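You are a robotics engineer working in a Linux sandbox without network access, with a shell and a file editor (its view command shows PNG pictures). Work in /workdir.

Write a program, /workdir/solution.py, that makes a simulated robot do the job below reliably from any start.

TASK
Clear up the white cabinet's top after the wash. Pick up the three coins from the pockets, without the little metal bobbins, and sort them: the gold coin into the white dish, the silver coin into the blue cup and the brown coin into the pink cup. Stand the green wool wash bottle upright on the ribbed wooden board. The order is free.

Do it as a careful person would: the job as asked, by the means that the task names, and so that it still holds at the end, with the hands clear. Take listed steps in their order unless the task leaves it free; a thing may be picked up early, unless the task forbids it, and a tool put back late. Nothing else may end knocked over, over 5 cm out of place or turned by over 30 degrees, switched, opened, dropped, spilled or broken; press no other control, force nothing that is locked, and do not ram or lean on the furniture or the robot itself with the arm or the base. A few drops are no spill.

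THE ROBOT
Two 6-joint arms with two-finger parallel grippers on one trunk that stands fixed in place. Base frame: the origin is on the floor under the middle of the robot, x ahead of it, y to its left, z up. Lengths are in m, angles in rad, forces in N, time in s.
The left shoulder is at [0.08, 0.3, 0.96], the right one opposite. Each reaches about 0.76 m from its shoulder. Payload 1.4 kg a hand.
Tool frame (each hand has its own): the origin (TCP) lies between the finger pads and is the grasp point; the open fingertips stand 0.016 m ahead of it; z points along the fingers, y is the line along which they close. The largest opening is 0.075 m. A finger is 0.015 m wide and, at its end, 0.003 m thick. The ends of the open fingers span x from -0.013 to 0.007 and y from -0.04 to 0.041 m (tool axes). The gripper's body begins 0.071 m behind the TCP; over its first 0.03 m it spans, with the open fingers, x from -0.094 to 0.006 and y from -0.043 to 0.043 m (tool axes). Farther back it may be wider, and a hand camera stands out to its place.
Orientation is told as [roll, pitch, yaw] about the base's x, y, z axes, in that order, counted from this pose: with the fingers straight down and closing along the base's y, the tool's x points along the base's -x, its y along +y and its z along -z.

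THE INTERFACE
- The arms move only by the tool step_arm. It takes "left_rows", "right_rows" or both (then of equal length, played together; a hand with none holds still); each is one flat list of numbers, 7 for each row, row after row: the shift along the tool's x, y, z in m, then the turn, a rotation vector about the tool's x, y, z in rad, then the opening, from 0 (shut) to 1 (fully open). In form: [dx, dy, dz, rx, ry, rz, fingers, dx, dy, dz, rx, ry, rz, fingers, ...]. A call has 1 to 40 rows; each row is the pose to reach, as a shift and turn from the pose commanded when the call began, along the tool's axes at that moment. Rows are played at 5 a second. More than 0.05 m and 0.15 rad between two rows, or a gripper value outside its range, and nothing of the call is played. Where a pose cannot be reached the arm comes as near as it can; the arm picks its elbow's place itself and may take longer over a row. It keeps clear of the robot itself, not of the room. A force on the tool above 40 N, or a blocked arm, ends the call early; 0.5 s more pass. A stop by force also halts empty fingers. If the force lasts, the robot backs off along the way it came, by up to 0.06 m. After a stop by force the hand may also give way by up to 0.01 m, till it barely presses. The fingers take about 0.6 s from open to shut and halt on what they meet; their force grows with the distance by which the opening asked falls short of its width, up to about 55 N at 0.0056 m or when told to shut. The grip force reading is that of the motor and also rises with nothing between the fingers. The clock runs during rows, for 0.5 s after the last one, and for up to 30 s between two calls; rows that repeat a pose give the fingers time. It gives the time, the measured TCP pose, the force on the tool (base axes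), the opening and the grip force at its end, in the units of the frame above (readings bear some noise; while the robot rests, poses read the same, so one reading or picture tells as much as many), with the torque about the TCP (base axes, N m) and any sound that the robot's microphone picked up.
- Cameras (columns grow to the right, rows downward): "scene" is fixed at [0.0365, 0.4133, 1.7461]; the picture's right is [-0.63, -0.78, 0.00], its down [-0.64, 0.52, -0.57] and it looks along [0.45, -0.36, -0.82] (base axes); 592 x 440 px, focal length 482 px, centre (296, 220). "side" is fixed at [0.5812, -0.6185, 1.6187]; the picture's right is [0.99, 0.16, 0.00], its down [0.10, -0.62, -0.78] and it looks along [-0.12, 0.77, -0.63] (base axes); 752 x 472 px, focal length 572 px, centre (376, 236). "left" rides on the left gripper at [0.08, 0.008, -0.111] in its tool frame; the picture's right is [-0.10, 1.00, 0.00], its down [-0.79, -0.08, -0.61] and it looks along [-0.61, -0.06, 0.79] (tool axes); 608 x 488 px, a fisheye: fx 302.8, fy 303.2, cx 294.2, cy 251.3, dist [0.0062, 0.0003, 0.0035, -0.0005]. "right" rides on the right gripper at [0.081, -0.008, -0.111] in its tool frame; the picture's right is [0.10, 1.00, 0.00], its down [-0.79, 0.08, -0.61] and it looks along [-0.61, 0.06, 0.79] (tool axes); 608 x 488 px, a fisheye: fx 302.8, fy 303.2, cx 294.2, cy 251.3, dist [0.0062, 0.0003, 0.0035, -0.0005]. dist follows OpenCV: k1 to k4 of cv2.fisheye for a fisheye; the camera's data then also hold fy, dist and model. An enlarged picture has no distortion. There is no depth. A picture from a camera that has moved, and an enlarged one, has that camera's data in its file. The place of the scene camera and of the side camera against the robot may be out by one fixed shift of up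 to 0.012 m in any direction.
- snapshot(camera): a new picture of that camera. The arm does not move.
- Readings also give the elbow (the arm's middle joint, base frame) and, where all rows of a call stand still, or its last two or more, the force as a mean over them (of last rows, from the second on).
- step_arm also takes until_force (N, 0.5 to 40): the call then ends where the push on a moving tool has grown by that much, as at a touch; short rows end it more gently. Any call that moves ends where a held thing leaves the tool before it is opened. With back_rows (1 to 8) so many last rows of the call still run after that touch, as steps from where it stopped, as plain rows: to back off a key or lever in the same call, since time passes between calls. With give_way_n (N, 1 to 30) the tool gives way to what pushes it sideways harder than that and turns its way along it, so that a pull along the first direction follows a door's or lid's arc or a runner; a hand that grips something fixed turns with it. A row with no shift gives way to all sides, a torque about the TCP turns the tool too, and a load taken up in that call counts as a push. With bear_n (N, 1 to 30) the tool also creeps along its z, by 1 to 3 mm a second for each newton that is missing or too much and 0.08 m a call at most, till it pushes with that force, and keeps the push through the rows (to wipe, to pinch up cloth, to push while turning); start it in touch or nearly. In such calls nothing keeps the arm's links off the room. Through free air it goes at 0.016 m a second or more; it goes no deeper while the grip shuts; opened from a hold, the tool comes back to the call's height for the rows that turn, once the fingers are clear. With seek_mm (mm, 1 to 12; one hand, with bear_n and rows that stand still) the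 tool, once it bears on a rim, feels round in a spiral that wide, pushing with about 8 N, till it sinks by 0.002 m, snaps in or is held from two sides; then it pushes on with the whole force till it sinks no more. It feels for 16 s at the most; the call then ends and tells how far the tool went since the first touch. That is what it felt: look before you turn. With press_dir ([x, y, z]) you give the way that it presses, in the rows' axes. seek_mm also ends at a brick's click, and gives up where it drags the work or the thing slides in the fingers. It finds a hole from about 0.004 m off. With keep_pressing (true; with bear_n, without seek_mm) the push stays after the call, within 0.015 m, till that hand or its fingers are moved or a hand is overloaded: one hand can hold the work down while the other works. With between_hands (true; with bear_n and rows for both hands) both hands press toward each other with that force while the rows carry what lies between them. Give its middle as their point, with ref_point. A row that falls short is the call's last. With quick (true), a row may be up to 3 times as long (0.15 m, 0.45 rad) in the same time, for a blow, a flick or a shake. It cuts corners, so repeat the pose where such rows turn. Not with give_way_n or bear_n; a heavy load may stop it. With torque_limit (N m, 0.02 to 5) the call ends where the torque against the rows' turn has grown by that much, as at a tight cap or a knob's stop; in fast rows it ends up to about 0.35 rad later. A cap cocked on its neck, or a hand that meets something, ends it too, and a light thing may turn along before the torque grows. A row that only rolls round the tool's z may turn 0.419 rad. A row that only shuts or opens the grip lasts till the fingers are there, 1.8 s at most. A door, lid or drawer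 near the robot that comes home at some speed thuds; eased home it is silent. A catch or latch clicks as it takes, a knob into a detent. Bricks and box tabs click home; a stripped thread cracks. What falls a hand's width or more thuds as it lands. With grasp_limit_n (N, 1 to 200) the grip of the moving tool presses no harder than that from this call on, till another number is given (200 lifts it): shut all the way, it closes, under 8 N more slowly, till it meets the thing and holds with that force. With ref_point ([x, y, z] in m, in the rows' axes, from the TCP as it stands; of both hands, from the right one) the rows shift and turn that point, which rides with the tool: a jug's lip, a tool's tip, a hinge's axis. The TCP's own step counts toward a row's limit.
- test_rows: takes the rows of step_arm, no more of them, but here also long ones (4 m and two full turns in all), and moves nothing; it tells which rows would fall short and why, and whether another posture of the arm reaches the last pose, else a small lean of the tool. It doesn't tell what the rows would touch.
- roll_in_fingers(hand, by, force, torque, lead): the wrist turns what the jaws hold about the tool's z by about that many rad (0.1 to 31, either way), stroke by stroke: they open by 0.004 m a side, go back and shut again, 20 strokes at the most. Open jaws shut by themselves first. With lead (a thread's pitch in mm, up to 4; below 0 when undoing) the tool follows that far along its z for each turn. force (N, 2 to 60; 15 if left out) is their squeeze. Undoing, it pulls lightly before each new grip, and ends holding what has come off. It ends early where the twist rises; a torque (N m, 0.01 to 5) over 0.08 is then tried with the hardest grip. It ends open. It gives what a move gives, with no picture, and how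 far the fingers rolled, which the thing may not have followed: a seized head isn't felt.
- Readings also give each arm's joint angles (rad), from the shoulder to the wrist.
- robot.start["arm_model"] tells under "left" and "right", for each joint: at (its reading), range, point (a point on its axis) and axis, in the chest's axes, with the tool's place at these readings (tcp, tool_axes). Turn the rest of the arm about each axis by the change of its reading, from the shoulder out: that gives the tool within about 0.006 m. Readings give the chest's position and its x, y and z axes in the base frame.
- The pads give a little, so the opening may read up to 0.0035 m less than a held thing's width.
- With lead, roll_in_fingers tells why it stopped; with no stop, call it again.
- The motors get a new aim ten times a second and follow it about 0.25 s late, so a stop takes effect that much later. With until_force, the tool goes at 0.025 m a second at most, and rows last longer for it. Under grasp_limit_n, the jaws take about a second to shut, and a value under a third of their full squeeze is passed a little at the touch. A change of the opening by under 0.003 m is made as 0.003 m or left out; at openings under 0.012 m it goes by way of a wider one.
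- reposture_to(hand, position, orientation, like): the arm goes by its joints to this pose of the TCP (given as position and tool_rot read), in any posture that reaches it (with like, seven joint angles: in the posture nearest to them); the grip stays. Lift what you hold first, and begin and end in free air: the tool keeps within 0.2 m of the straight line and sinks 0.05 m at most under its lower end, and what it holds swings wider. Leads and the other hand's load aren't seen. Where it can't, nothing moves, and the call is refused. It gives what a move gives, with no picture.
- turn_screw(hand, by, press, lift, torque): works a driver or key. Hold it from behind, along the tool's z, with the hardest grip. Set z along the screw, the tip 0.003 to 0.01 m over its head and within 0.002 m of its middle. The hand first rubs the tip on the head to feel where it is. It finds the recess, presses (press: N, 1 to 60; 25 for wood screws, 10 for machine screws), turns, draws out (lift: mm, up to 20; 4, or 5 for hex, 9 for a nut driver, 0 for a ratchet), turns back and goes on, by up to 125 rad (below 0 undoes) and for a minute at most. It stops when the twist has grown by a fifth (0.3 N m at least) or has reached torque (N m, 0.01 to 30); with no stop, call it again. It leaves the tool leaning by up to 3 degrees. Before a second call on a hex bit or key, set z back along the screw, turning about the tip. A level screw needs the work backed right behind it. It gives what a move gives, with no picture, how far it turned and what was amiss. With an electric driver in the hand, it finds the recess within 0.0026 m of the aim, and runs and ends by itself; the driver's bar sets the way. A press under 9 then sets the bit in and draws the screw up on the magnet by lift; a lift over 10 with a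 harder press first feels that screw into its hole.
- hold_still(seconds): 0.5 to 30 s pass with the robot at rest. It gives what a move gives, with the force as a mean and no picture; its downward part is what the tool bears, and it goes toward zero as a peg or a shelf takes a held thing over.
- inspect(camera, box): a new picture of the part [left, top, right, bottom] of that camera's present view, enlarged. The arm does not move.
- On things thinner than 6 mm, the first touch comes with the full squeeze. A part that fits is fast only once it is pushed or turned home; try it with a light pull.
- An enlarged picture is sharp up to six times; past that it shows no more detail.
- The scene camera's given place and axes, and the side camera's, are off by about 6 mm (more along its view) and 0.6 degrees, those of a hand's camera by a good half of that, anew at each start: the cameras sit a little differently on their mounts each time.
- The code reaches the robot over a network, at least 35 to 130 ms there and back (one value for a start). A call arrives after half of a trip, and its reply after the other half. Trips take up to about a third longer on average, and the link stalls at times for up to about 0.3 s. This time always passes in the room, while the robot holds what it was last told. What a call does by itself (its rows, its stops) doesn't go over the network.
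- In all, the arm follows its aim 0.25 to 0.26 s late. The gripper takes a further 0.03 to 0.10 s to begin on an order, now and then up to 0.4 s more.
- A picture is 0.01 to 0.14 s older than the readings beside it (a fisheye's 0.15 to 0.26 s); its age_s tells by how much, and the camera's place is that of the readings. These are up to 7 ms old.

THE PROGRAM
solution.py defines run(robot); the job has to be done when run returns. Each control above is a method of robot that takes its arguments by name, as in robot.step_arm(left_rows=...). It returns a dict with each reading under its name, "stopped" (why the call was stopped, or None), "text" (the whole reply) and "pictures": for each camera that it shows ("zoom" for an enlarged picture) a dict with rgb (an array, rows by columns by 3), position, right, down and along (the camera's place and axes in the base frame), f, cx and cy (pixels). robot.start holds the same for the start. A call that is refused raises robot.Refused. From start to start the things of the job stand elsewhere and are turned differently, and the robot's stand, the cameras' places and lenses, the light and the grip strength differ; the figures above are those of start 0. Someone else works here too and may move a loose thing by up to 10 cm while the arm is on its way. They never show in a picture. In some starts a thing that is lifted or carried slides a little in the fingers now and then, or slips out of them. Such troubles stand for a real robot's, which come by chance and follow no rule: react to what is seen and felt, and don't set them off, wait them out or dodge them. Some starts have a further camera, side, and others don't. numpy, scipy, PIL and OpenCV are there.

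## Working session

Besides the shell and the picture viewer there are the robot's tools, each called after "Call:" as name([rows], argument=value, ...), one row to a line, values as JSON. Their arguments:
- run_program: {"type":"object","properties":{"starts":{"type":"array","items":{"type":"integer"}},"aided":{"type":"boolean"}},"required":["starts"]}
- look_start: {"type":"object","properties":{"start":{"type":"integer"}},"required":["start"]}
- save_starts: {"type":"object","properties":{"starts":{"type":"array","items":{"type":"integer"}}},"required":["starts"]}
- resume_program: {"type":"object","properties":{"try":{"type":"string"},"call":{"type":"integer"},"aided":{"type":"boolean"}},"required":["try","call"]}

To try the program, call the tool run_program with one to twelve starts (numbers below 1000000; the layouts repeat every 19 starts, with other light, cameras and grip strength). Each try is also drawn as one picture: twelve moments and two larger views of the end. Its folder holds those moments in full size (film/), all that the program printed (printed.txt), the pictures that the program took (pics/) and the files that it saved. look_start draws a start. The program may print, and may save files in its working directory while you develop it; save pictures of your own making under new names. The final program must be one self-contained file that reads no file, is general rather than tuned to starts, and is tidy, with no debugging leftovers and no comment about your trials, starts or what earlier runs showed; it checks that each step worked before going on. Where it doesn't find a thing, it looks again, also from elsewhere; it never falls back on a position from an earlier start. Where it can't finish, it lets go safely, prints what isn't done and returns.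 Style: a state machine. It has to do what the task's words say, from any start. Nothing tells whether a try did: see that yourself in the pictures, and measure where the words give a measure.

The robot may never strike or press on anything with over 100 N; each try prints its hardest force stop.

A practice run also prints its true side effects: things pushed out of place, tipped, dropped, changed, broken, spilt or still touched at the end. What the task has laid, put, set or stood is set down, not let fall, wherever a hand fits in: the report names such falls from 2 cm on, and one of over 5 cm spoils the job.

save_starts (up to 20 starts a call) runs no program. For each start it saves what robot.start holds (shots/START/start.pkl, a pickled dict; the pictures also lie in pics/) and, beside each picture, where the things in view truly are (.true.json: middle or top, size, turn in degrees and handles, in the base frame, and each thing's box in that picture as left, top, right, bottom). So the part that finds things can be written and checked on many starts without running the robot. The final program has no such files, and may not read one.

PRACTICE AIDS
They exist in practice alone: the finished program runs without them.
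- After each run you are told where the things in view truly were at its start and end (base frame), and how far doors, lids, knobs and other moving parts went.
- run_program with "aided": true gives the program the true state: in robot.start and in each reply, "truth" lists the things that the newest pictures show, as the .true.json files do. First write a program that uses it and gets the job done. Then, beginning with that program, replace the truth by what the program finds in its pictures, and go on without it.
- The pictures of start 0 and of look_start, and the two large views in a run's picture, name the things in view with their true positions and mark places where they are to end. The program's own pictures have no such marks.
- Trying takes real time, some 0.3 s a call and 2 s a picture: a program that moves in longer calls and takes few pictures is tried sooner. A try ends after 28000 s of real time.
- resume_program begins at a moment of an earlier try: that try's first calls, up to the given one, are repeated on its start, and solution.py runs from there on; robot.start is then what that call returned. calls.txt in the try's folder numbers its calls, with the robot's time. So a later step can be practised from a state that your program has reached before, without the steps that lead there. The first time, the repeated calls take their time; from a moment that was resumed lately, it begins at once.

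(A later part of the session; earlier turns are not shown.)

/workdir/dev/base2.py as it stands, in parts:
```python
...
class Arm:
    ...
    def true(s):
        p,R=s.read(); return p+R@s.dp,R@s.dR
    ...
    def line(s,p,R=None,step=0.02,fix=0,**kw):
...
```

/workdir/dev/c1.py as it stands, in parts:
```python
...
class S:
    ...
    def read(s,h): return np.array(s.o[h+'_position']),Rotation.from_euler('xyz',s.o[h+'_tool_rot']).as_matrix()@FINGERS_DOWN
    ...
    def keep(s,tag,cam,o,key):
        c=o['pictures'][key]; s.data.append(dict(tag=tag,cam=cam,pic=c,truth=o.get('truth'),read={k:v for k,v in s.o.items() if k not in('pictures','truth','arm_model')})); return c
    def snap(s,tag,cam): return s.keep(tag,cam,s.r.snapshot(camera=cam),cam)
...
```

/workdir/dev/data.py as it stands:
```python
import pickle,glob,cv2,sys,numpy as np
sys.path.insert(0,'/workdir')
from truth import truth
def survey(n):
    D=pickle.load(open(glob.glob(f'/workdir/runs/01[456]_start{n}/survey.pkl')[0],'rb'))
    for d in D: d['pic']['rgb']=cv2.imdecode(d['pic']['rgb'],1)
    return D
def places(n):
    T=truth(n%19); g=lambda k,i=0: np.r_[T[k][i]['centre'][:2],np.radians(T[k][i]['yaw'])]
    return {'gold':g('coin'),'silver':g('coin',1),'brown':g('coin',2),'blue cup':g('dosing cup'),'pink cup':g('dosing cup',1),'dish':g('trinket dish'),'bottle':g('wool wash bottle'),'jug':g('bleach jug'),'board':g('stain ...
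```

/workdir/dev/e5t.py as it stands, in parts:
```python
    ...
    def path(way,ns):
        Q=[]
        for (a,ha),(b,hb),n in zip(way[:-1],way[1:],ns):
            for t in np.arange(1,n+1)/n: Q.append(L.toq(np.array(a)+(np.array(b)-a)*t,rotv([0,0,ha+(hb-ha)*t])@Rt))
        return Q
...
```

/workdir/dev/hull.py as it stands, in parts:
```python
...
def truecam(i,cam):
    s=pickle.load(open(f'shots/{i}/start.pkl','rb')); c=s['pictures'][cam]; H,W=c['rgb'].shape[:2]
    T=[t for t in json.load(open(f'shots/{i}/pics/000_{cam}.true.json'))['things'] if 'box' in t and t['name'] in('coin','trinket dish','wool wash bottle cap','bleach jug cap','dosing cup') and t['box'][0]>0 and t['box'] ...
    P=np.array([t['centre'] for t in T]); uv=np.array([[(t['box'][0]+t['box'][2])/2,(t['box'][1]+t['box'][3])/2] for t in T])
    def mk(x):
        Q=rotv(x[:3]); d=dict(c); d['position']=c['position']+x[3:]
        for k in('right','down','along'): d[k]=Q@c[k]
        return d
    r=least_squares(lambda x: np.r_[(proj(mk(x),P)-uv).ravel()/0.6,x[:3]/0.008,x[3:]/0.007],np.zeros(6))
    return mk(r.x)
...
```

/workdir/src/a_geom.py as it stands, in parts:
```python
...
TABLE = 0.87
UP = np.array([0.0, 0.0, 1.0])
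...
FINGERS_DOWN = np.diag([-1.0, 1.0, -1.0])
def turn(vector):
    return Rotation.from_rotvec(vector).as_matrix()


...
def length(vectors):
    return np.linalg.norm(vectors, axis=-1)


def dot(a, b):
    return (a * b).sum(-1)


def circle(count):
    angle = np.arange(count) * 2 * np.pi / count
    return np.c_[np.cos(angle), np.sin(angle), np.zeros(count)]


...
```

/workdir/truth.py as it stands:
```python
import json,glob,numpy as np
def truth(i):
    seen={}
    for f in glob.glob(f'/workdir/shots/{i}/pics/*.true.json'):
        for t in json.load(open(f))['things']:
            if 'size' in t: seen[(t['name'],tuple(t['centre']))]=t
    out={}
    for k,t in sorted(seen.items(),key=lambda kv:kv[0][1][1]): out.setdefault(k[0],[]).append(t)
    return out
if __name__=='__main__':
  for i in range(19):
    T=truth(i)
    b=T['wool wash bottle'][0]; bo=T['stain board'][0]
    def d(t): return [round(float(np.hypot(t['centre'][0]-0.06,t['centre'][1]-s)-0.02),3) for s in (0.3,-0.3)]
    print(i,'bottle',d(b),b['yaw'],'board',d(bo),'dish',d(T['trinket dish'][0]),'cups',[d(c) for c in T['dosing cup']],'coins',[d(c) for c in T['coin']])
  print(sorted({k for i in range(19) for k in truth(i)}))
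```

View /workdir/m0.png

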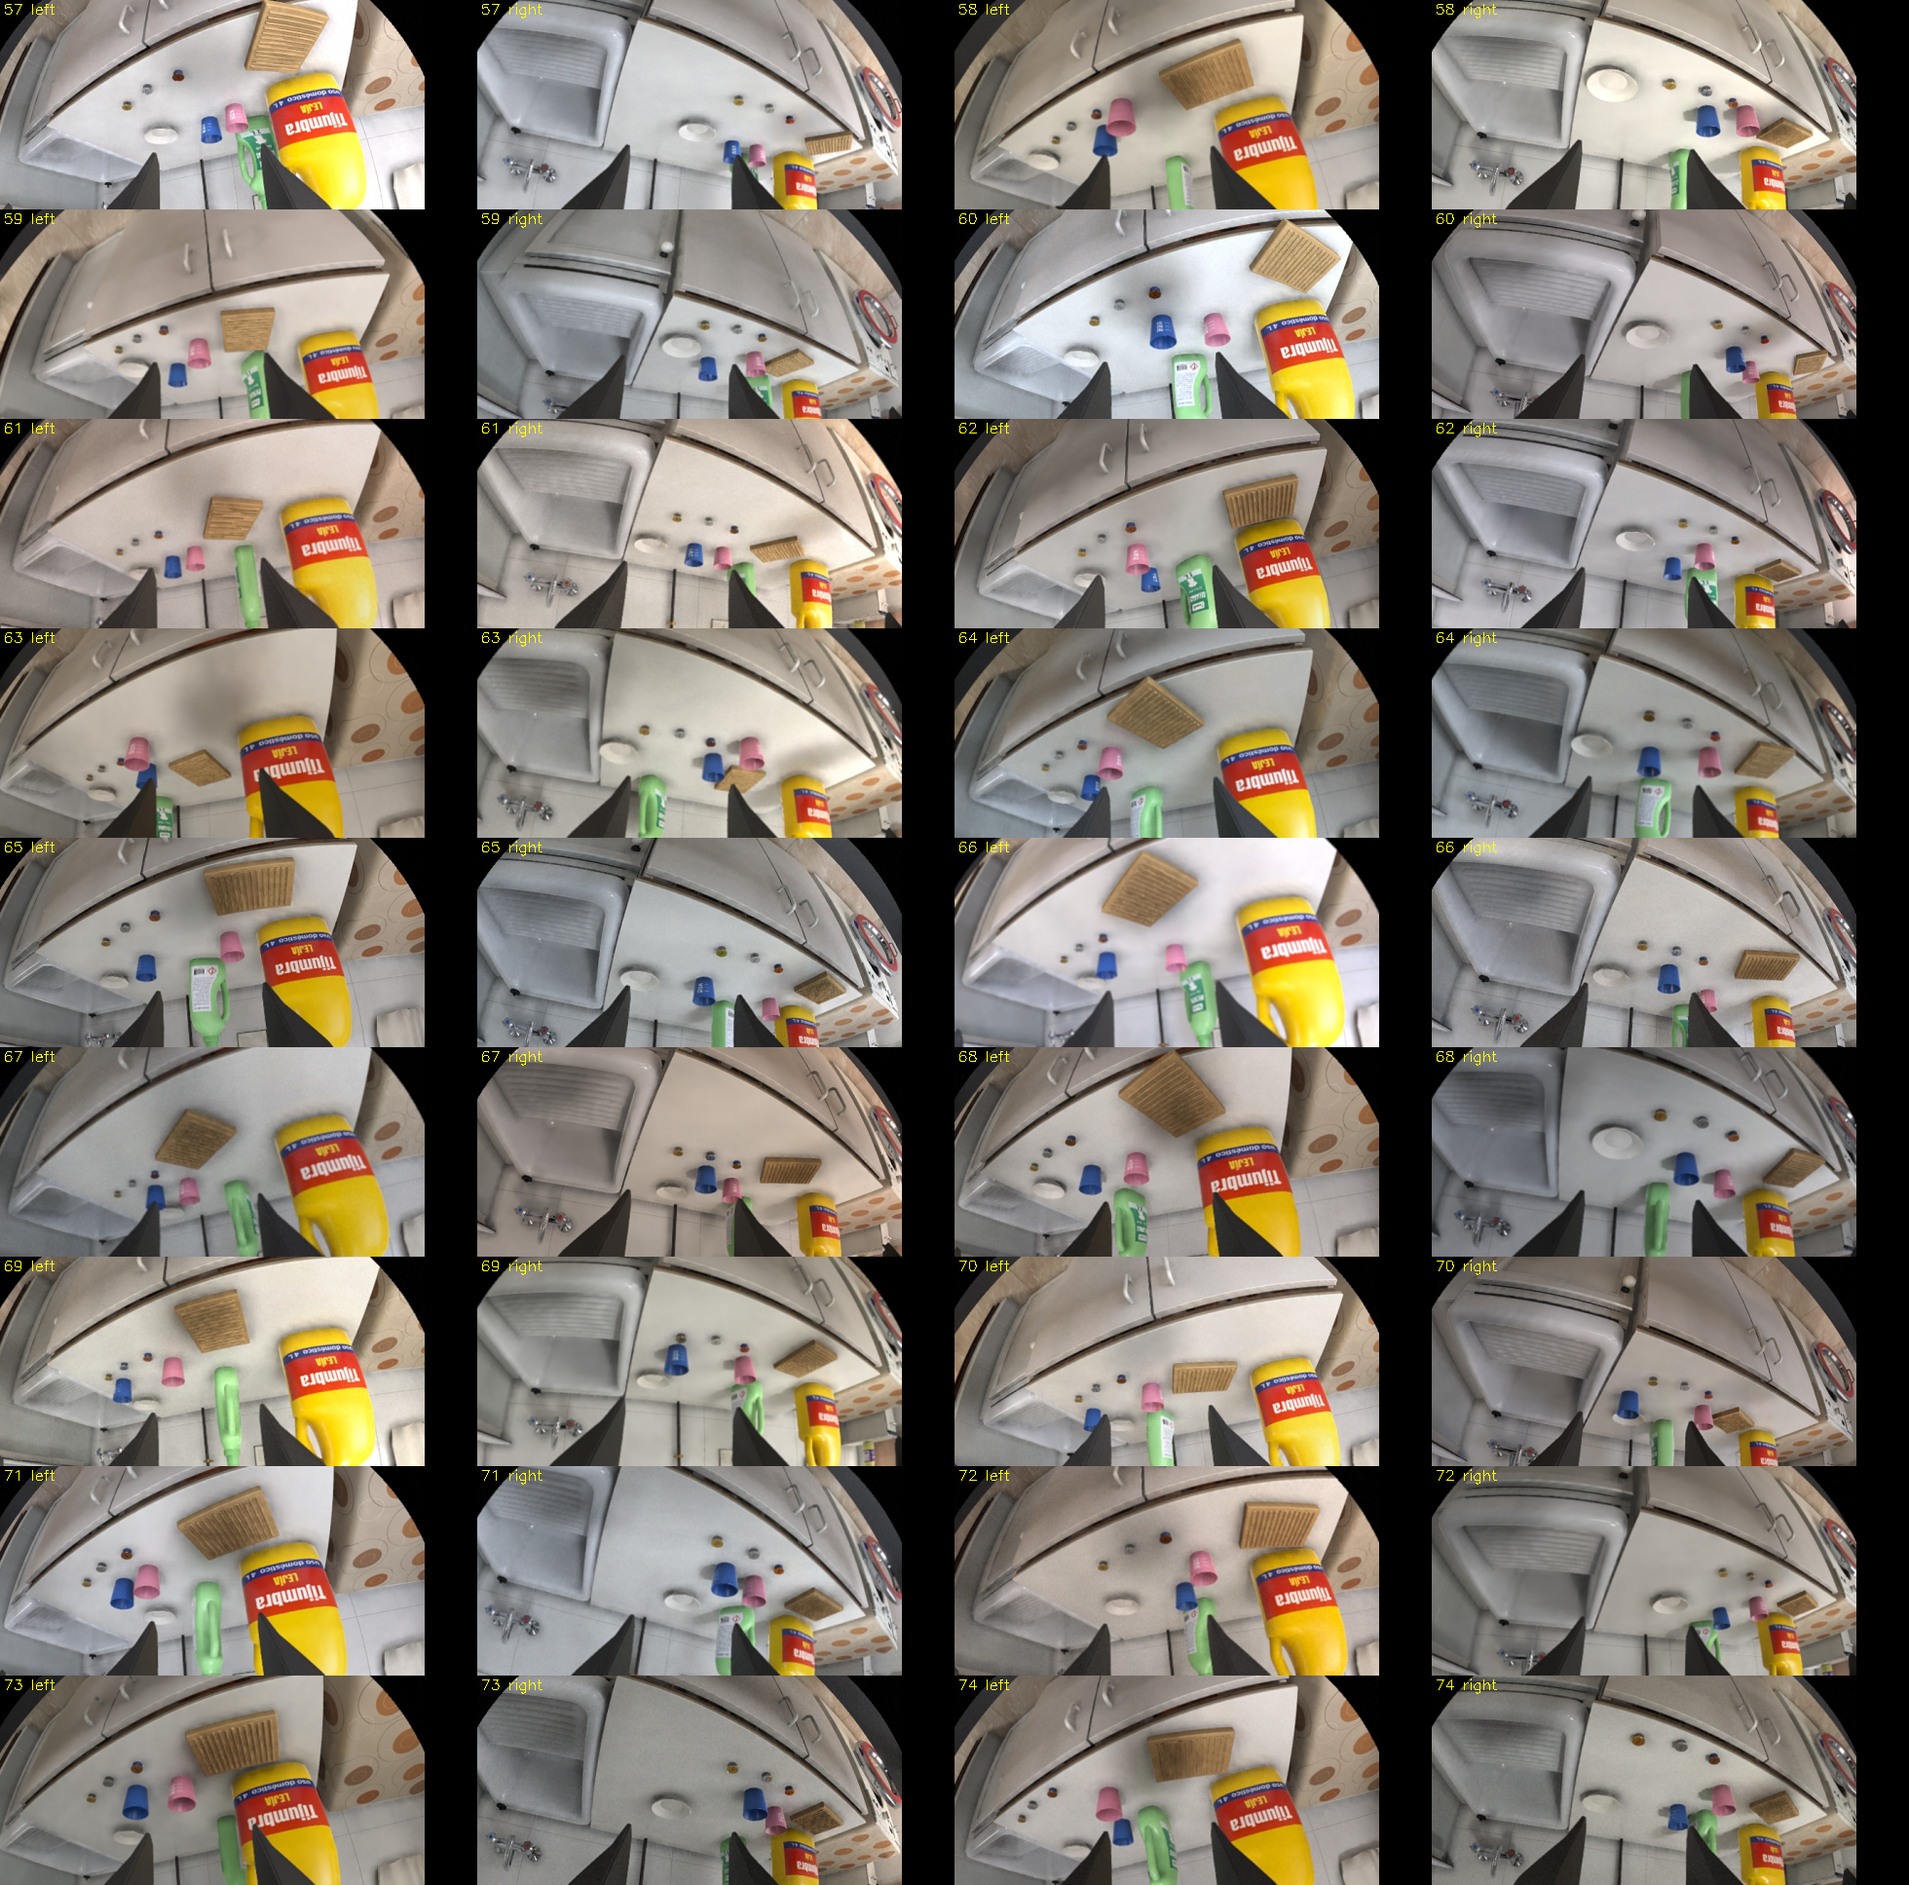

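```bash
cd /workdir && cat > dev/s1.py <<'EOF'
import sys; sys.path.insert(0,'dev')
exec(open('src/a_geom.py').read())
from data import *
np.set_printoptions(suppress=True,precision=2,linewidth=200)
def proj(c,p):
    d=np.atleast_2d(p)-c['position']; x=d@c['right']; y=d@c['down']; z=d@c['along']
    if c.get('model')=='fisheye':
        r=np.hypot(x,y)+1e-12; th=np.arctan2(r,z); k=c['dist']; td=th*(1+k[0]*th**2+k[1]*th**4+k[2]*th**6+k[3]*th**8)
        return np.c_[c['cx']+c['f']*td*x/r,c['cy']+c['fy']*td*y/r]
    return np.c_[c['cx']+c['f']*x/z,c['cy']+c['f']*y/z]
def truecam(d):
    c=d['pic']; H,W=c['rgb'].shape[:2]; hand=d['cam'] in('left','right')
    key='zoom' if 'coins' in d['tag'] else d['cam']
    T=[t for t in d['truth'] if t['name'] in('coin','trinket dish','wool wash bottle cap','bleach jug cap','dosing cup')]
    return T
if __name__=='__main__':
    D=survey(57)
    for d in D[2:4]: print(d['tag'],d['cam'],d['truth'][:3])
    print(D[0]['truth'][:2])
EOF
python dev/s1.py; ls runs/015_start57/pics | head -50 | tr '\n' ' '
```

```text
A left [{'name': 'coin', 'centre': [0.46, -0.035, 0.883], 'size': [0.024, 0.024, 0.002], 'yaw': -90.0, 'tilt': 0, 'foot_top_z': [0.881, 0.884]}, {'name': 'trinket dish', 'centre': [0.633, -0.052, 0.882], 'size': [0.11, 0.11, 0.024], 'yaw': -148.0, 'tilt': 0, 'foot_top_z': [0.87, 0.894]}, {'name': 'coin', 'centre': [0.44, 0.045, 0.883], 'size': [0.024, 0.024, 0.002], 'yaw': -90.0, 'tilt': 0, 'foot_top_z': [0.881, 0.884]}]
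Acoins left [{'name': 'coin', 'centre': [0.46, -0.035, 0.883], 'size': [0.024, 0.024, 0.002], 'yaw': -90.0, 'tilt': 0, 'foot_top_z': [0.881, 0.884]}, {'name': 'trinket dish', 'centre': [0.633, -0.052, 0.882], 'size': [0.11, 0.11, 0.024], 'yaw': -148.0, 'tilt': 0, 'foot_top_z': [0.87, 0.894]}, {'name': 'coin', 'centre': [0.44, 0.045, 0.883], 'size': [0.024, 0.024, 0.002], 'yaw': -90.0, 'tilt': 0, 'foot_top_z': [0.881, 0.884]}]
[{'name': 'coin', 'centre': [0.46, -0.035, 0.883], 'size': [0.024, 0.024, 0.002], 'yaw': -90.0, 'tilt': 0, 'foot_top_z': [0.881, 0.884]}, {'name': 'trinket dish', 'centre': [0.633, -0.052, 0.882], 'size': [0.11, 0.11, 0.024], 'yaw': -148.0, 'tilt': 0, 'foot_top_z': [0.87, 0.894]}]
000_left.json 000_left.png 000_right.json 000_right.png 000_scene.json 000_scene.png 000_side.json 000_side.png 004_left.json 004_left.png 005_zoom.json 005_zoom.png 006_right.json 006_right.png 007_zoom.json 007_zoom.png 008_scene.json 008_scene.png 009_side.json 009_side.png 011_left.json 011_left.png 012_right.json 012_right.png 
```

```bash
cd /workdir && cat > dev/s2.py <<'EOF'
exec(open('dev/s1.py').read().split("if __name__")[0])
import os,json
def balanced(rgb):
    im=rgb.astype(np.float32)/255; s=im[::4,::4].reshape(-1,3); mx=s.max(1); ok=(mx>0.3)&(mx<0.97)&(s.min(1)>0.72*mx)
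    w=np.median(s[ok]/s[ok].mean(1,keepdims=True),0); return im/w,np.median(mx[ok])
st={}
for i in sorted(int(d) for d in os.listdir('shots')):
    s=pickle.load(open(f'shots/{i}/start.pkl','rb'))
    for cam in('scene','side'):
        im,lv=balanced(s['pictures'][cam]['rgb']); hsv=cv2.cvtColor(im,cv2.COLOR_RGB2HSV); hsv[...,2]/=lv
        T=json.load(open(f'shots/{i}/pics/000_{cam}.true.json'))['things']; P=places(i)
        for t in T:
            if 'box' not in t: continue
            for k,p in P.items():
                if np.hypot(*(p[:2]-t['centre'][:2]))<0.002 and t['name'] in('dosing cup','stain board','wool wash bottle','bleach jug','coin','trinket dish'):
                    l,u,r,b=t['box']; w,h=r-l,b-u; px=hsv[max(0,u+int(h*.3)):b-int(h*.3),max(0,l+int(w*.3)):r-int(w*.3)].reshape(-1,3)
                    if k in('bottle','jug'): px=px[(px[:,1]>0.2)&(((px[:,0]>80)&(px[:,0]<170)) if k=='bottle' else ((px[:,0]>30)&(px[:,0]<70)))]
                    if len(px): px=px.copy(); px[:,0]=np.where(px[:,0]>300,px[:,0]-360,px[:,0]); st.setdefault(k,[]).append(np.median(px,0))
for k,v in st.items(): print(k,len(v),np.percentile(v,[3,10,50,90,97],axis=0).T.round(2).tolist())
Hh=np.zeros((100,180))
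for n in range(57,76):
    for d in survey(n):
        if d['cam'] in('left','right'):
            im,lv=balanced(d['pic']['rgb']); hsv=cv2.cvtColor(im,cv2.COLOR_RGB2HSV).reshape(-1,3); hsv=hsv[hsv[:,2]>0.3*lv]
            Hh+=np.histogram2d(hsv[:,1],(hsv[:,0]+60)%360,[100,180],[[0,1],[0,360]])[0]
im=cv2.applyColorMap((np.clip(np.log10(Hh+1)-1.3,0,3)*85).astype(np.uint8),cv2.COLORMAP_JET); im=cv2.resize(im,None,fx=8,fy=6,interpolation=0)
for h in range(-60,300,20): cv2.putText(im,str(h),((h+60)*4,595),0,0.5,(255,255,255),1); cv2.line(im,((h+60)*4,0),((h+60)*4,600),(90,90,90))
for s in range(10): cv2.line(im,(0,s*60),(1440,s*60),(90,90,90))
cv2.imwrite('m0.png',im)
EOF
python dev/s2.py
```

```text
gold 76 [[39.0, 39.22, 40.08, 41.75, 44.43], [0.52, 0.53, 0.56, 0.63, 0.64], [0.44, 0.58, 0.72, 1.0, 1.46]]
dish 78 [[34.8, 37.94, 43.56, 73.56, 136.97], [0.01, 0.01, 0.02, 0.04, 0.05], [0.9, 0.96, 1.06, 1.17, 1.22]]
silver 78 [[5.9, 36.27, 98.78, 211.76, 222.35], [0.01, 0.01, 0.03, 0.05, 0.07], [0.43, 0.51, 0.69, 0.99, 1.12]]
blue cup 77 [[174.06, 219.67, 221.34, 224.09, 227.68], [0.48, 0.61, 0.81, 0.91, 0.93], [0.14, 0.19, 0.4, 0.68, 0.74]]
brown 78 [[20.7, 21.27, 22.26, 23.25, 23.69], [0.54, 0.57, 0.61, 0.67, 0.7], [0.41, 0.47, 0.6, 0.77, 0.92]]
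pink cup 77 [[-20.61, -20.16, -17.67, -15.5, -14.06], [0.36, 0.37, 0.45, 0.57, 0.64], [0.28, 0.35, 0.54, 0.76, 0.8]]
bottle 78 [[107.08, 108.7, 112.82, 124.94, 140.13], [0.3, 0.32, 0.34, 0.36, 0.37], [0.59, 0.68, 0.87, 1.12, 1.29]]
board 78 [[31.15, 31.9, 33.26, 34.08, 34.75], [0.37, 0.38, 0.43, 0.46, 0.5], [0.48, 0.55, 0.8, 0.97, 1.04]]
jug 77 [[46.15, 46.4, 47.76, 50.71, 57.41], [0.66, 0.8, 0.88, 0.97, 0.99], [0.83, 0.88, 1.15, 1.49, 1.58]]
```

View /workdir/m0.png

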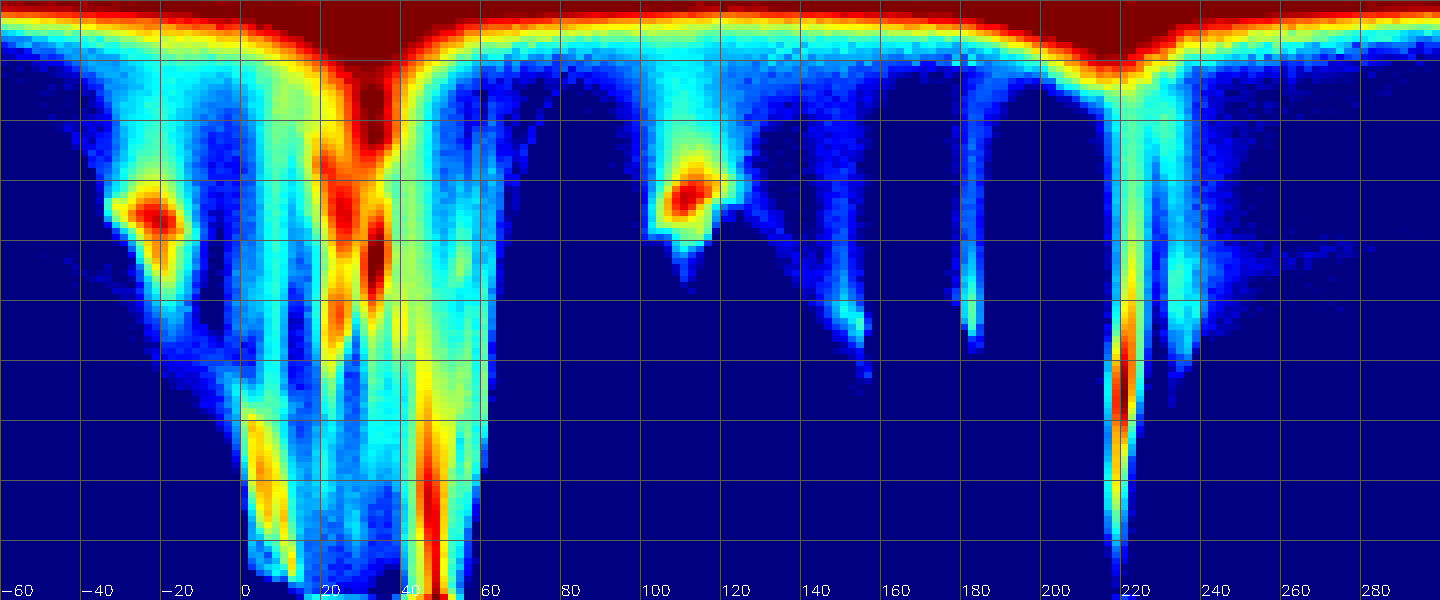

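```bash
cd /workdir && cat > src/b_shapes.py <<'EOF'
# -------------------------------------------------------------------------------------- things

class Shape:
    """An upright body of level sections (height, half length, half width) with rounded corners.

    Its place is [x, y, z of the foot, yaw].
    """

    def __init__(self, sections, rounding=1.0, hollow=False):
        self.sections, self.rounding, self.hollow = np.array(sections), rounding, hollow
        self.height = self.sections[-1, 0]
        ring = circle(24) @ turn(UP * np.pi / 24)
        self.rings = np.array([np.sign(ring) * [a - b * rounding, b - b * rounding, 0] + ring * b * rounding + UP * z
                               for z, a, b in self.sections])
        self.round = np.allclose(self.sections[:, 1], self.sections[:, 2])

    def outline(self, place):
        return place[:3] + self.rings @ turn(UP * place[3]).T

    def distance(self, place, points):
        x, y, z = np.moveaxis((points - place[:3]) @ turn(UP * place[3]), -1, 0)
        nearest = np.full(x.shape, np.inf)
        for (z0, a0, b0), (z1, a1, b1) in zip(self.sections, self.sections[1:]):
            if self.hollow:
                out, up = np.hypot(x, y) - a0, z - z0
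                t = np.clip((out * (a1 - a0) + up * (z1 - z0)) / ((a1 - a0)**2 + (z1 - z0)**2), 0, 1)
                gap = np.hypot(out - t * (a1 - a0), up - t * (z1 - z0))
            else:
                a, b = max(a0, a1), max(b0, b1)
                corner = b * self.rounding
                gap = box_distance(box_distance(abs(x) - a + corner, abs(y) - b + corner) - corner, z - z1)
            nearest = np.minimum(nearest, gap)
        return nearest


def box_distance(u, v):
    return np.hypot(np.maximum(u, 0), np.maximum(v, 0)) + np.minimum(np.maximum(u, v), 0)


def lathe(*sections, hollow=False):
    return Shape([(z, r, r) for z, r in sections], hollow=hollow)


COIN_RADIUS, COIN_RING, COIN_THICKNESS, BOBBIN_HEIGHT = 0.012, 0.00866, 0.0023, 0.0115
COLLAR_HEIGHT, COLLAR_RADIUS, BOTTLE_WEIGHT = 0.243, 0.0245, 9.0
CUP = lathe((0, 0.0245), (0.062, 0.030), hollow=True)
SHAPES = {
    "jug": Shape([(0, 0.092, 0.056), (0.26, 0.094, 0.058), (0.31, 0.075, 0.04), (0.345, 0.03, 0.03),
                  (0.378, 0.026, 0.026)], 0.7),
    "bottle": Shape([(0, 0.058, 0.034), (0.17, 0.06, 0.035), (0.205, 0.042, 0.03), (0.228, 0.02, 0.02),
                     (0.25, 0.024, 0.024), (0.281, 0.017, 0.017)], 0.8),
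    "board": Shape([(0, 0.06, 0.08), (0.018, 0.06, 0.08)], 0.05),
    "blue cup": CUP,
    "pink cup": CUP,
    "dish": lathe((0.007, 0.0), (0.007, 0.03), (0.024, 0.055), hollow=True),
}

EOF
cat > src/c_see.py <<'EOF'
# ---------------------------------------------------------------------------------- perception

COLOURS = {  # hue from, hue to, saturation from, saturation to
    "jug": [(42, 66, 0.5, 1.0), (-3, 16, 0.6, 1.0)],
    "bottle": [(90, 165, 0.17, 0.7)],
    "board": [(27, 40, 0.3, 0.68)],
    "blue cup": [(205, 229, 0.35, 1.0)],
    "pink cup": [(-40, -6, 0.2, 0.75)],
}
TOP_LOW, TOP_HIGH = np.array([0.32, -0.44]), np.array([0.92, 0.62])  # where things are looked for


class View:
    """A picture and its camera. The camera's mount carries the error of its stated place."""

    def __init__(self, picture, mount):
        self.picture, self.mount = picture, mount
        self.pivot, self.frame, self.stated = mount.frame_of(picture)
        rgb = picture["rgb"].astype(np.float32) / 255
        sample = rgb[::4, ::4].reshape(-1, 3)
        grey = sample[(sample.max(1) > 0.3) & (sample.max(1) < 0.97) & (sample.min(1) > 0.72 * sample.max(1))]
        white = np.median(grey / grey.mean(1, keepdims=True), 0) * np.median(grey) if len(grey) > 50 else 0.6
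        self.rgb = rgb / white
        hue, self.saturation, self.value = cv2.split(cv2.cvtColor(self.rgb, cv2.COLOR_RGB2HSV))
        self.hue = (hue + 60) % 360 - 60
        self.plain = (self.saturation < 0.2) & (self.value > 0.55)
        self.masks = {}
        self.align()

    def stand(self, error):
        """The camera's place and axes (rows), for a turn and a shift of its mount."""
        twist = self.frame @ turn(error[:3]) @ self.frame.T
        axes = np.array([self.picture[name] for name in ("right", "down", "along")])
        return self.pivot + self.frame @ error[3:] + twist @ (self.stated - self.pivot), axes @ twist.T

    def align(self):
        self.place, self.axes = self.stand(self.mount.error)

    def pixels(self, points):
        lens, ray = self.picture, (points - self.place) @ self.axes.T
        if lens.get("model") == "fisheye":
            off = np.hypot(ray[..., 0], ray[..., 1]) + 1e-9
            angle = np.arctan2(off, ray[..., 2])
            scale = angle * np.polyval([*lens["dist"][::-1], 1], angle**2) / off
        else:
            scale = 1 / np.maximum(ray[..., 2], 1e-3)
        return ray[..., :2] * scale[..., None] * [lens["f"], lens.get("fy", lens["f"])] + [lens["cx"] - 0.5, lens["cy"] - 0.5]

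    def sample(self, image, points, beyond=0.0):
        """The image's values where the points (rows, columns, 3) show."""
        return cv2.remap(image, self.pixels(points).astype(np.float32), None, cv2.INTER_LINEAR,
                         borderMode=cv2.BORDER_CONSTANT, borderValue=(beyond,) * 3)

    def mask(self, name):
        """Where the picture has a thing's colour (holes filled), and where it shows plain ground."""
        if name not in self.masks:
            own = np.zeros_like(self.plain)
            for h0, h1, s0, s1 in COLOURS[name]:
                own |= (self.hue >= h0) & (self.hue <= h1) & (self.saturation >= s0) & (self.saturation <= s1)
            own = ndimage.binary_opening(ndimage.binary_fill_holes(ndimage.binary_closing(own & (self.value > 0.12))))
            self.masks[name] = own, self.plain & ~own
        return self.masks[name]

    def match(self, name, place, shape=None):
        """How well a thing's silhouette at this place covers its colour: 1 at best, 0 where hidden."""
        own, ground = self.mask(name)
        rings = self.pixels((shape or SHAPES[name]).outline(place))
        low, high = rings.min((0, 1)), rings.max((0, 1))
        pad = 0.2 * (high - low).min()
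        low, high = np.maximum(low - pad, 0).astype(int), np.minimum(high + pad, own.shape[::-1]).astype(int)
        if (high - low).min() < 3:
            return 0.0
        inside, area = np.zeros((high - low)[::-1], np.uint8), 0.0
        for slab in zip(rings, rings[1:]):
            cv2.fillConvexPoly(inside, cv2.convexHull(((np.vstack(slab) - low) * 16).astype(np.int32)), 1, shift=4)
        area = cv2.contourArea(cv2.convexHull(rings.reshape(-1, 2).astype(np.float32)))
        window = np.s_[low[1]:high[1], low[0]:high[0]]
        inside = inside.view(bool)
        covered = np.count_nonzero(own[window] & inside)
        missed = np.count_nonzero(own[window]) - covered
        return (covered - np.count_nonzero(ground[window] & inside) - 0.5 * missed) / area


def climb(score, start, steps, halvings=3):
    """Pattern search: the best place near start, and its score."""
    best, top = start, score(start)
    moves = np.diag(steps)[np.flatnonzero(steps)]
    for scale in 0.5**np.arange(halvings + 1):
        for _ in range(20):
            before = top
            for move in np.vstack([moves, -moves]) * scale:
                value = score(best + move)
                if value > top:
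                    best, top = best + move, value
            if top == before:
                break
    return best, top


def fit(views, name, place, step=0.008):
    """The place near the given one where a coloured thing matches the views best, and its score."""
    def score(trial):
        return sum(max(view.match(name, trial), -0.2) for view in views)

    if SHAPES[name].round:
        return climb(score, place, [step, step, 0, 0])
    place = max((np.r_[place[:3], place[3] + yaw] for yaw in np.arange(8) * np.pi / 8), key=score)
    return climb(score, place, [step, step, 0, 0.2])


def search(view, name, low=TOP_LOW, high=TOP_HIGH):
    """The best place for a coloured thing in one view, anywhere between two corners."""
    step = 0.4 * SHAPES[name].sections[0, 1:].min()
    x, y = np.meshgrid(*(np.arange(a, b, step) for a, b in zip(low, high)))
    feet = np.dstack([x, y, np.full_like(x, TABLE)])
    own = view.mask(name)[0].astype(np.float32)
    body = SHAPES[name].rings[0, ::4] * [0.5, 0.5, 0]
    heights = np.array([0.1, 0.4, 0.7]) * SHAPES[name].height
    cover = np.mean([view.sample(own, feet + point + UP * z) for point in body for z in heights], 0)
    likely = np.argsort(-cover, axis=None)[:150]
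    places = [np.r_[foot, 0] for foot in feet.reshape(-1, 3)[likely[cover.flat[likely] > 0.5 * cover.max()]]]
    if not places:
        return None, 0.0
    return fit([view], name, max(places, key=lambda place: view.match(name, place)), step)


class Mount:
    """What carries a camera, with the turn and shift by which it is off its stated pose."""

    spread = np.r_[[0.008] * 3, [0.007] * 3]

    def __init__(self):
        self.error = np.zeros(6)

    def frame_of(self, picture):
        return picture["position"], np.eye(3), picture["position"]


def adjust(sightings):
    """Corrects the mounts so that the sightings (view, name, point) of each thing agree."""
    mounts = list({view.mount: None for view, _, _ in sightings})
    points = {name: point for _, name, point in sightings}
    names = list(points)
    bearings = [view.axes @ (point - view.place) / length(point - view.place) for view, _, point in sightings]

    def misfit(unknown):
        errors, spots = unknown[:6 * len(mounts)].reshape(-1, 6), unknown[6 * len(mounts):].reshape(-1, 2)
        stands = {view: view.stand(errors[mounts.index(view.mount)]) for view in {s[0] for s in sightings}}
        parts = [error / mount.spread for error, mount in zip(errors, mounts)]
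        for (view, name, point), bearing in zip(sightings, bearings):
            place, axes = stands[view]
            ray = axes @ (np.r_[spots[names.index(name)], point[2]] - place)
            miss = (ray - bearing * length(ray)) / SURENESS.get(name, 0.002)
            parts.append(miss / (1 + dot(miss, miss) / 4)**0.35)
        return np.concatenate(parts)

    start = np.r_[np.ravel([mount.error for mount in mounts]), np.ravel([points[name][:2] for name in names])]
    found = least_squares(misfit, start, x_scale=0.01, max_nfev=40).x
    for mount, error in zip(mounts, found[:6 * len(mounts)].reshape(-1, 6)):
        mount.error = error
    return dict(zip(names, found[6 * len(mounts):].reshape(-1, 2)))


SURENESS = {"jug": 0.005, "bottle": 0.004, "board": 0.003}

EOF
cat > dev/p1.py <<'EOF'
import sys,time; sys.path.insert(0,'dev')
for f in('a_geom','b_shapes','c_see'): exec(open(f'src/{f}.py').read())
from data import *
np.set_printoptions(suppress=True,precision=2,linewidth=200)
class HM(Mount):
    spread=np.r_[[0.05]*3,[0.004]*3]
    def __init__(s,n): super().__init__(); s.n=n
    def frame_of(s,pic):
        return np.array(s.o[s.n+'_position']),Rotation.from_euler('xyz',s.o[s.n+'_tool_rot']).as_matrix()@FINGERS_DOWN,pic['position']
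def views_of(n,want):
    M={'scene':Mount(),'side':Mount(),'left':HM('left'),'right':HM('right')}; V=[]
    for d in survey(n):
        if (d['tag'],d['cam']) in want:
            M[d['cam']].o=d['read']; v=View(d['pic'],M[d['cam']]); v.tag=d['tag']+d['cam']; V.append(v)
    return V,M
def calibrate(V):
    S=[]; pl={}
    for name in COLOURS:
        C=[(v,*search(v,name)) for v in V]; C=[c for c in C if c[2]>0.3]
        if not C: continue
        groups=[[c for c in C if length(c[1][:2]-a[1][:2])<0.11] for a in C]
        G=max(groups,key=lambda g:sum(c[2] for c in g)); pl[name]=max(G,key=lambda c:c[2])[1]
        S+=[(v,name,p[:3]+UP*SHAPES[name].height/2) for v,p,s in G]
    for it in range(3):
        xy=adjust(S)
        for v in V: v.align()
        S=[]
        for name in pl:
            pl[name]=fit(V,name,np.r_[xy.get(name,pl[name][:2]),pl[name][2:]],0.004)[0]
            if it<2:
              for v in V:
                p,s=climb(lambda t:v.match(name,t),pl[name],[0.004,0.004,0,0])
                if s>0.5: S.append((v,name,p[:3]+UP*SHAPES[name].height/2))
    return pl
if __name__=='__main__':
  want={'2':[('A','left'),('A','right'),('0','scene')],'h':[('A','left'),('A','right')],'4':[('A','left'),('A','right'),('B','left'),('B','right'),('0','scene')]}[sys.argv[1]]
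  for n in range(57,76):
    t=time.time(); V,M=views_of(n,want); pl=calibrate(V); T=places(n)
    print(n,'%.1fs'%(time.time()-t),' '.join('%s %s%s'%(k[:4],((p[:2]-T[k][:2])*1000).round().astype(int),'' if SHAPES[k].round else ' %d'%((np.degrees(p[3]-T[k][2])+90)%180-90)) for k,p in pl.items()),'L',np.degrees(M['left'].error[:3]).round(1),'R',np.degrees(M['right'].error[:3]).round(1))
EOF
python dev/p1.py 2
```

```text
57 1.8s jug [-9  2] -8 bott [-12   5] -8 boar [-14 -13] 0 blue [-13  -3] pink [-13  -5] L [ 2.5 -2.4  0.2] R [-0.1 -0.6 -4.1]
58 1.7s jug [143  91] -47 bott [-7  0] -16 boar [ 0 -1] 0 blue [ 1 -3] pink [ 0 -3] L [-1.5  6.1  2.4] R [ 1.8 -1.6  0.6]
59 1.9s jug [20 29] -48 bott [33 -6] 34 boar [ 3 -2] 0 blue [-1 -4] pink [ 1 -2] L [-0.4  5.5 -1.1] R [0.4 2.9 1.2]
60 1.8s jug [-6  4] -12 bott [-5 -7] -15 boar [-10  -5] 1 blue [-10  -5] pink [-12  -6] L [ 1.3  3.7 -0.2] R [1.1 3.3 1. ]
61 2.1s jug [1 7] -12 bott [-7  2] 7 boar [-8 -4] 1 blue [-7 -2] pink [-6 -3] L [ 1.  -1.3 -1.3] R [ 0.  -3.9 -0.3]
62 1.9s jug [ 2 14] -7 bott [-4  8] -23 boar [-2  5] 0 blue [-5  2] pink [-4  1] L [-1.5  3.8  1.8] R [ 1.  -1.9 -1.3]
63 1.9s jug [3 5] -13 bott [2 3] -28 boar [4 0] 0 blue [2 0] pink [ 4 -2] L [-0.4  3.3 -1.3] R [0.5 2.6 0. ]
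64 1.9s jug [196 119] -66 bott [15 -4] -18 boar [8 0] 0 blue [ 7 -2] pink [ 7 -1] L [-1.   4.4  1.1] R [ 2.4  0.9 -1.2]
65 1.8s jug [4 2] -11 bott [-2 -5] -6 boar [ 0 -2] 0 blue [-3 -2] pink [-2 -3] L [-0.5 -2.9 -1.5] R [-0.2  6.4 -1.4]
66 2.1s jug [-5  6] 1 bott [-4  8] -36 boar [-2  0] 0 blue [-3  1] pink [-6 -1] L [ 1.4 -2.8 -0.1] R [ 1.1  2.5 -1.5]
67 2.0s jug [-4 -2] 5 bott [106 -20] -16 boar [ -3 -12] 1 blue [-4 -7] pink [-5 -7] L [0.1 2.1 1.5] R [ 0.6 -1.4 -1.1]
68 1.8s jug [126 175] 25 bott [7 0] 3 boar [0 3] 0 blue [0 1] pink [1 1] L [0.6 1.1 0.4] R [2.  0.5 2.3]
69 2.1s jug [-3 -5] -10 bott [ -6 -12] 6 boar [-10 -17] -2 blue [-11 -13] pink [ -9 -14] L [ 2.4 -3.  -1.4] R [-0.1 -5.1  4.5]
70 2.0s jug [ 4 -2] -8 bott [-5 -6] 16 boar [ 2 -9] 0 blue [-1 -7] pink [-1 -8] L [-0.5  3.6  0.3] R [ 0.8  4.8 -0.9]
71 1.6s jug [6 6] 8 bott [169 -60] 6 boar [4 2] 0 blue [4 4] pink [4 2] L [0.1 1.  0.8] R [ 0.3 -0.7 -6. ]
72 1.7s jug [ -6 -11] 7 bott [ -9 -10] -4 boar [ -7 -18] 0 blue [ -9 -15] pink [ -8 -15] L [ 2.2  0.1 -1.5] R [-0.2  0.7  4.3]
73 1.9s jug [6 2] -10 bott [-2 -1] -7 boar [ 6 -3] 0 blue [ 4 -2] pink [ 4 -2] L [-3.1  4.3  0.7] R [-0.2  2.1 -3.7]
74 1.9s jug [-3  1] -16 bott [ 40 -22] -24 boar [-6 -9] 0 blue [-9 -5] pink [-6 -7] L [-1.9  5.4  2.7] R [0.8 0.4 0.8]
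75 1.7s jug [ 6 11] -13 bott [-2  7] -26 boar [2 5] 0 blue [0 3] pink [0 2] L [ 0.6 -1.2 -2.2] R [ 1.8  3.4 -2.4]
```

```bash
cd /workdir && python - <<'EOF'
s=open('src/c_see.py').read()
s=s.replace("pad = 0.2 * (high - low).min()","pad = 0.4 * (high - low).min()")
s=s.replace("return (covered - np.count_nonzero(ground[window] & inside) - 0.5 * missed) / area","return (covered - np.count_nonzero(ground[window] & inside)) / (area + missed)")
s=s.replace("""    likely = np.argsort(-cover, axis=None)[:150]
    places = [np.r_[foot, 0] for foot in feet.reshape(-1, 3)[likely[cover.flat[likely] > 0.5 * cover.max()]]]
""","""    likely = feet[cover > 0.6 * cover.max()]
    places = [np.r_[foot, 0] for foot in likely[::1 + len(likely) // 300]]
""")
open('src/c_see.py','w').write(s)
EOF
python dev/p1.py 2 > /tmp/o2 & python dev/p1.py 4 > /tmp/o4; wait; cat /tmp/o2 /tmp/o4
```

```text
57 1.9s jug [-9  4] -10 bott [-12   7] -8 boar [-13 -12] 1 blue [-10  -2] pink [-12  -4] L [ 2.4 -2.5 -0.1] R [-0.1 -0.8 -4.2]
58 1.7s jug [1 7] -4 bott [-9 -2] -16 boar [-2 -2] 1 blue [ 0 -3] pink [-2 -4] L [-1.3  6.2  2.4] R [ 1.8 -1.6  0.3]
59 2.2s jug [24 33] -50 bott [-1 -3] 32 boar [4 1] 0 blue [-1 -3] pink [ 2 -2] L [-0.9  5.4 -0.5] R [0.3 3.1 1.3]
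60 1.9s jug [-2 10] -11 bott [-2 -3] -15 boar [-7  0] 0 blue [-7 -2] pink [-7 -2] L [ 0.5  3.4 -0.2] R [1.  3.1 1. ]
61 1.4s jug [-1  8] -12 bott [-9  3] 7 boar [-7 -2] 1 blue [-8 -1] pink [-8 -2] L [ 1.  -1.2 -1.5] R [-0.2 -3.9 -0.2]
62 1.7s jug [ 2 12] -7 bott [-4  7] -18 boar [-2  5] 0 blue [-5  1] pink [-4  0] L [-1.4  3.7  1.8] R [ 1.1 -2.1 -1.3]
63 1.5s jug [1 6] -13 bott [-3  6] -27 boar [3 2] 1 blue [1 1] pink [3 1] L [-0.7  3.1 -0.8] R [ 0.3  2.5 -0.2]
64 1.9s jug [12  8] -4 bott [12 -4] -18 boar [ 5 -1] 0 blue [ 6 -2] pink [ 5 -1] L [-0.5  4.8  0.6] R [ 2.2  1.1 -1.1]
65 2.0s jug [6 2] -15 bott [-1 -6] -6 boar [-1 -4] 0 blue [-3 -3] pink [-2 -5] L [-0.3 -2.9 -1.7] R [-0.2  6.5 -1.1]
66 1.9s jug [-3  6] 1 bott [-8  8] -19 boar [-2 -2] 1 blue [-2  1] pink [-4  0] L [ 1.3 -3.1 -0.1] R [ 1.2  2.4 -1.4]
67 1.9s jug [-5 -2] 5 bott [-6 -2] -13 boar [ -6 -11] 0 blue [-5 -6] pink [-6 -7] L [0.3 2.3 1.3] R [ 0.7 -1.4 -1.3]
68 1.6s jug [30 34] -56 bott [ 7 -1] 3 boar [1 2] 0 blue [2 0] pink [2 0] L [0.5 0.9 0.6] R [2.3 0.3 2.3]
69 1.9s jug [-5 -7] -10 bott [ -8 -14] 6 boar [-10 -15] 0 blue [-12 -14] pink [ -9 -15] L [ 2.4 -3.3 -1. ] R [-0.1 -5.2  4.3]
70 1.8s jug [ 5 -1] -8 bott [-6 -5] 16 boar [ 3 -8] 0 blue [-3 -6] pink [-1 -7] L [-0.6  3.6  0.3] R [ 0.5  4.9 -0.9]
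71 2.1s jug [6 6] 8 bott [175 -61] 27 boar [4 2] 0 blue [3 4] pink [3 2] L [0.2 1.  1. ] R [ 0.3 -0.6 -6. ]
72 1.9s jug [ -5 -11] 6 bott [ -8 -11] -4 boar [ -6 -17] -1 blue [ -8 -15] pink [ -7 -15] L [ 2.   0.3 -1.2] R [-0.4  1.   4.8]
73 1.8s jug [7 4] -10 bott [-2  0] -9 boar [ 6 -2] 0 blue [ 4 -1] pink [ 4 -1] L [-3.2  4.3  0.7] R [-0.3  2.2 -3.7]
74 1.9s jug [-2 -1] -13 bott [-3 -5] 8 boar [-6 -8] -1 blue [-9 -6] pink [-7 -8] L [-1.8  5.4  2.7] R [0.8 0.6 1.2]
75 1.9s jug [ 5 11] -12 bott [-1 11] -26 boar [0 4] 0 blue [-2  3] pink [-1  3] L [ 0.9 -0.9 -2.6] R [ 1.8  3.4 -2.5]
57 3.0s jug [-4  6] -10 bott [-8  3] -11 boar [-12 -12] 0 blue [-11  -3] pink [-11  -5] L [ 2.5 -2.4  0.2] R [-0.3 -0.3 -3.7]
58 4.0s jug [-2 -5] -9 bott [-17 -17] -10 boar [ -7 -12] -1 blue [-10 -12] pink [ -9 -14] L [-2.   5.5  5.4] R [ 1.7 -0.3  0.9]
59 3.4s jug [13  8] -13 bott [ 5 -2] 17 boar [ 6 -6] 0 blue [ 4 -5] pink [ 6 -2] L [-1.3  4.7  0.3] R [1.6 2.4 0.5]
60 3.1s jug [ 7 17] -11 bott [ 8 -1] -15 boar [1 8] 0 blue [3 3] pink [4 4] L [-0.9  2.8  0.6] R [2.  1.4 0.1]
61 3.0s jug [-6  0] -14 bott [-15  -4] 14 boar [-13 -11] 1 blue [-16  -9] pink [-15 -10] L [ 2.5 -0.9 -2. ] R [-1.  -2.7  0.7]
62 3.6s jug [-1 -7] -8 bott [-10 -11] -24 boar [  1 -11] -2 blue [-17 -14] pink [-11 -12] L [-0.4  3.6  4. ] R [ 1.3 -1.  -0.3]
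63 3.3s jug [10 10] -12 bott [6 4] -21 boar [11  2] 0 blue [9 0] pink [10  1] L [-1.9  2.4  0.7] R [ 1.1  2.  -0.8]
64 4.5s jug [19 10] -5 bott [21 -1] 45 boar [11  1] 0 blue [ 9 -2] pink [ 9 -1] L [-1.7  3.8  2.6] R [ 2.6  0.2 -1.6]
65 3.0s jug [-5  3] -18 bott [-13  -4] -6 boar [-13  -5] 0 blue [-10  -2] pink [-15  -6] L [ 1.1 -1.9 -3.2] R [ 2.5  7.1 -4.3]
66 3.1s jug [-9 17] -5 bott [-9 15] 24 boar [-7  3] 1 blue [-3  8] pink [-8  7] L [ 1.5 -2.4 -1.6] R [ 1.   2.  -2.8]
67 3.5s jug [10 -3] -15 bott [ -3 -15] -6 boar [ -1 -13] -1 blue [ -8 -10] pink [ -7 -13] L [-0.3  1.3  4. ] R [ 0.2 -0.5  0.5]
68 3.1s jug [2 6] -13 bott [ 3 -1] 0 boar [-3  1] 0 blue [-3 -2] pink [-1 -2] L [1.1 1.6 0.4] R [2.3 0.5 1.7]
69 3.9s jug [ -6 -14] -20 bott [-17 -20] 10 boar [-16 -23] 1 blue [-19 -18] pink [-20 -23] L [ 5.  -2.3 -2.5] R [-1.1 -3.3  6.1]
70 3.8s jug [15  3] -10 bott [ 5 -4] 9 boar [11 -6] 0 blue [ 6 -6] pink [ 8 -7] L [-1.8  2.4  1.6] R [ 1.8  3.9 -1.5]
71 2.8s jug [6 7] -10 bott [5 2] 17 boar [4 1] -1 blue [2 1] pink [3 0] L [0.5 1.1 1.4] R [ 0.3 -0.2 -5.8]
72 3.5s jug [7 4] -12 bott [12  9] 57 boar [  1 -10] -1 blue [ 3 -8] pink [ 2 -8] L [ 0.7 -0.4 -1.2] R [-0.2  1.3  4.9]
73 3.9s jug [10  4] -9 bott [5 1] 1 boar [13 -1] -1 blue [ 9 -2] pink [ 9 -1] L [-3.7  3.5  2. ] R [ 0.6  1.  -4.7]
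74 2.5s jug [ 3 -2] -15 bott [  3 -11] -7 boar [ 0 -8] -2 blue [-6 -9] pink [-2 -9] L [-2.7  4.4  4.2] R [1.2 0.3 1.2]
75 3.1s jug [ 0 21] -11 bott [-3 19] -17 boar [-5  8] 0 blue [ 2 12] pink [-2 10] L [ 0.1 -0.6 -3.6] R [ 1.8  2.4 -4. ]
```

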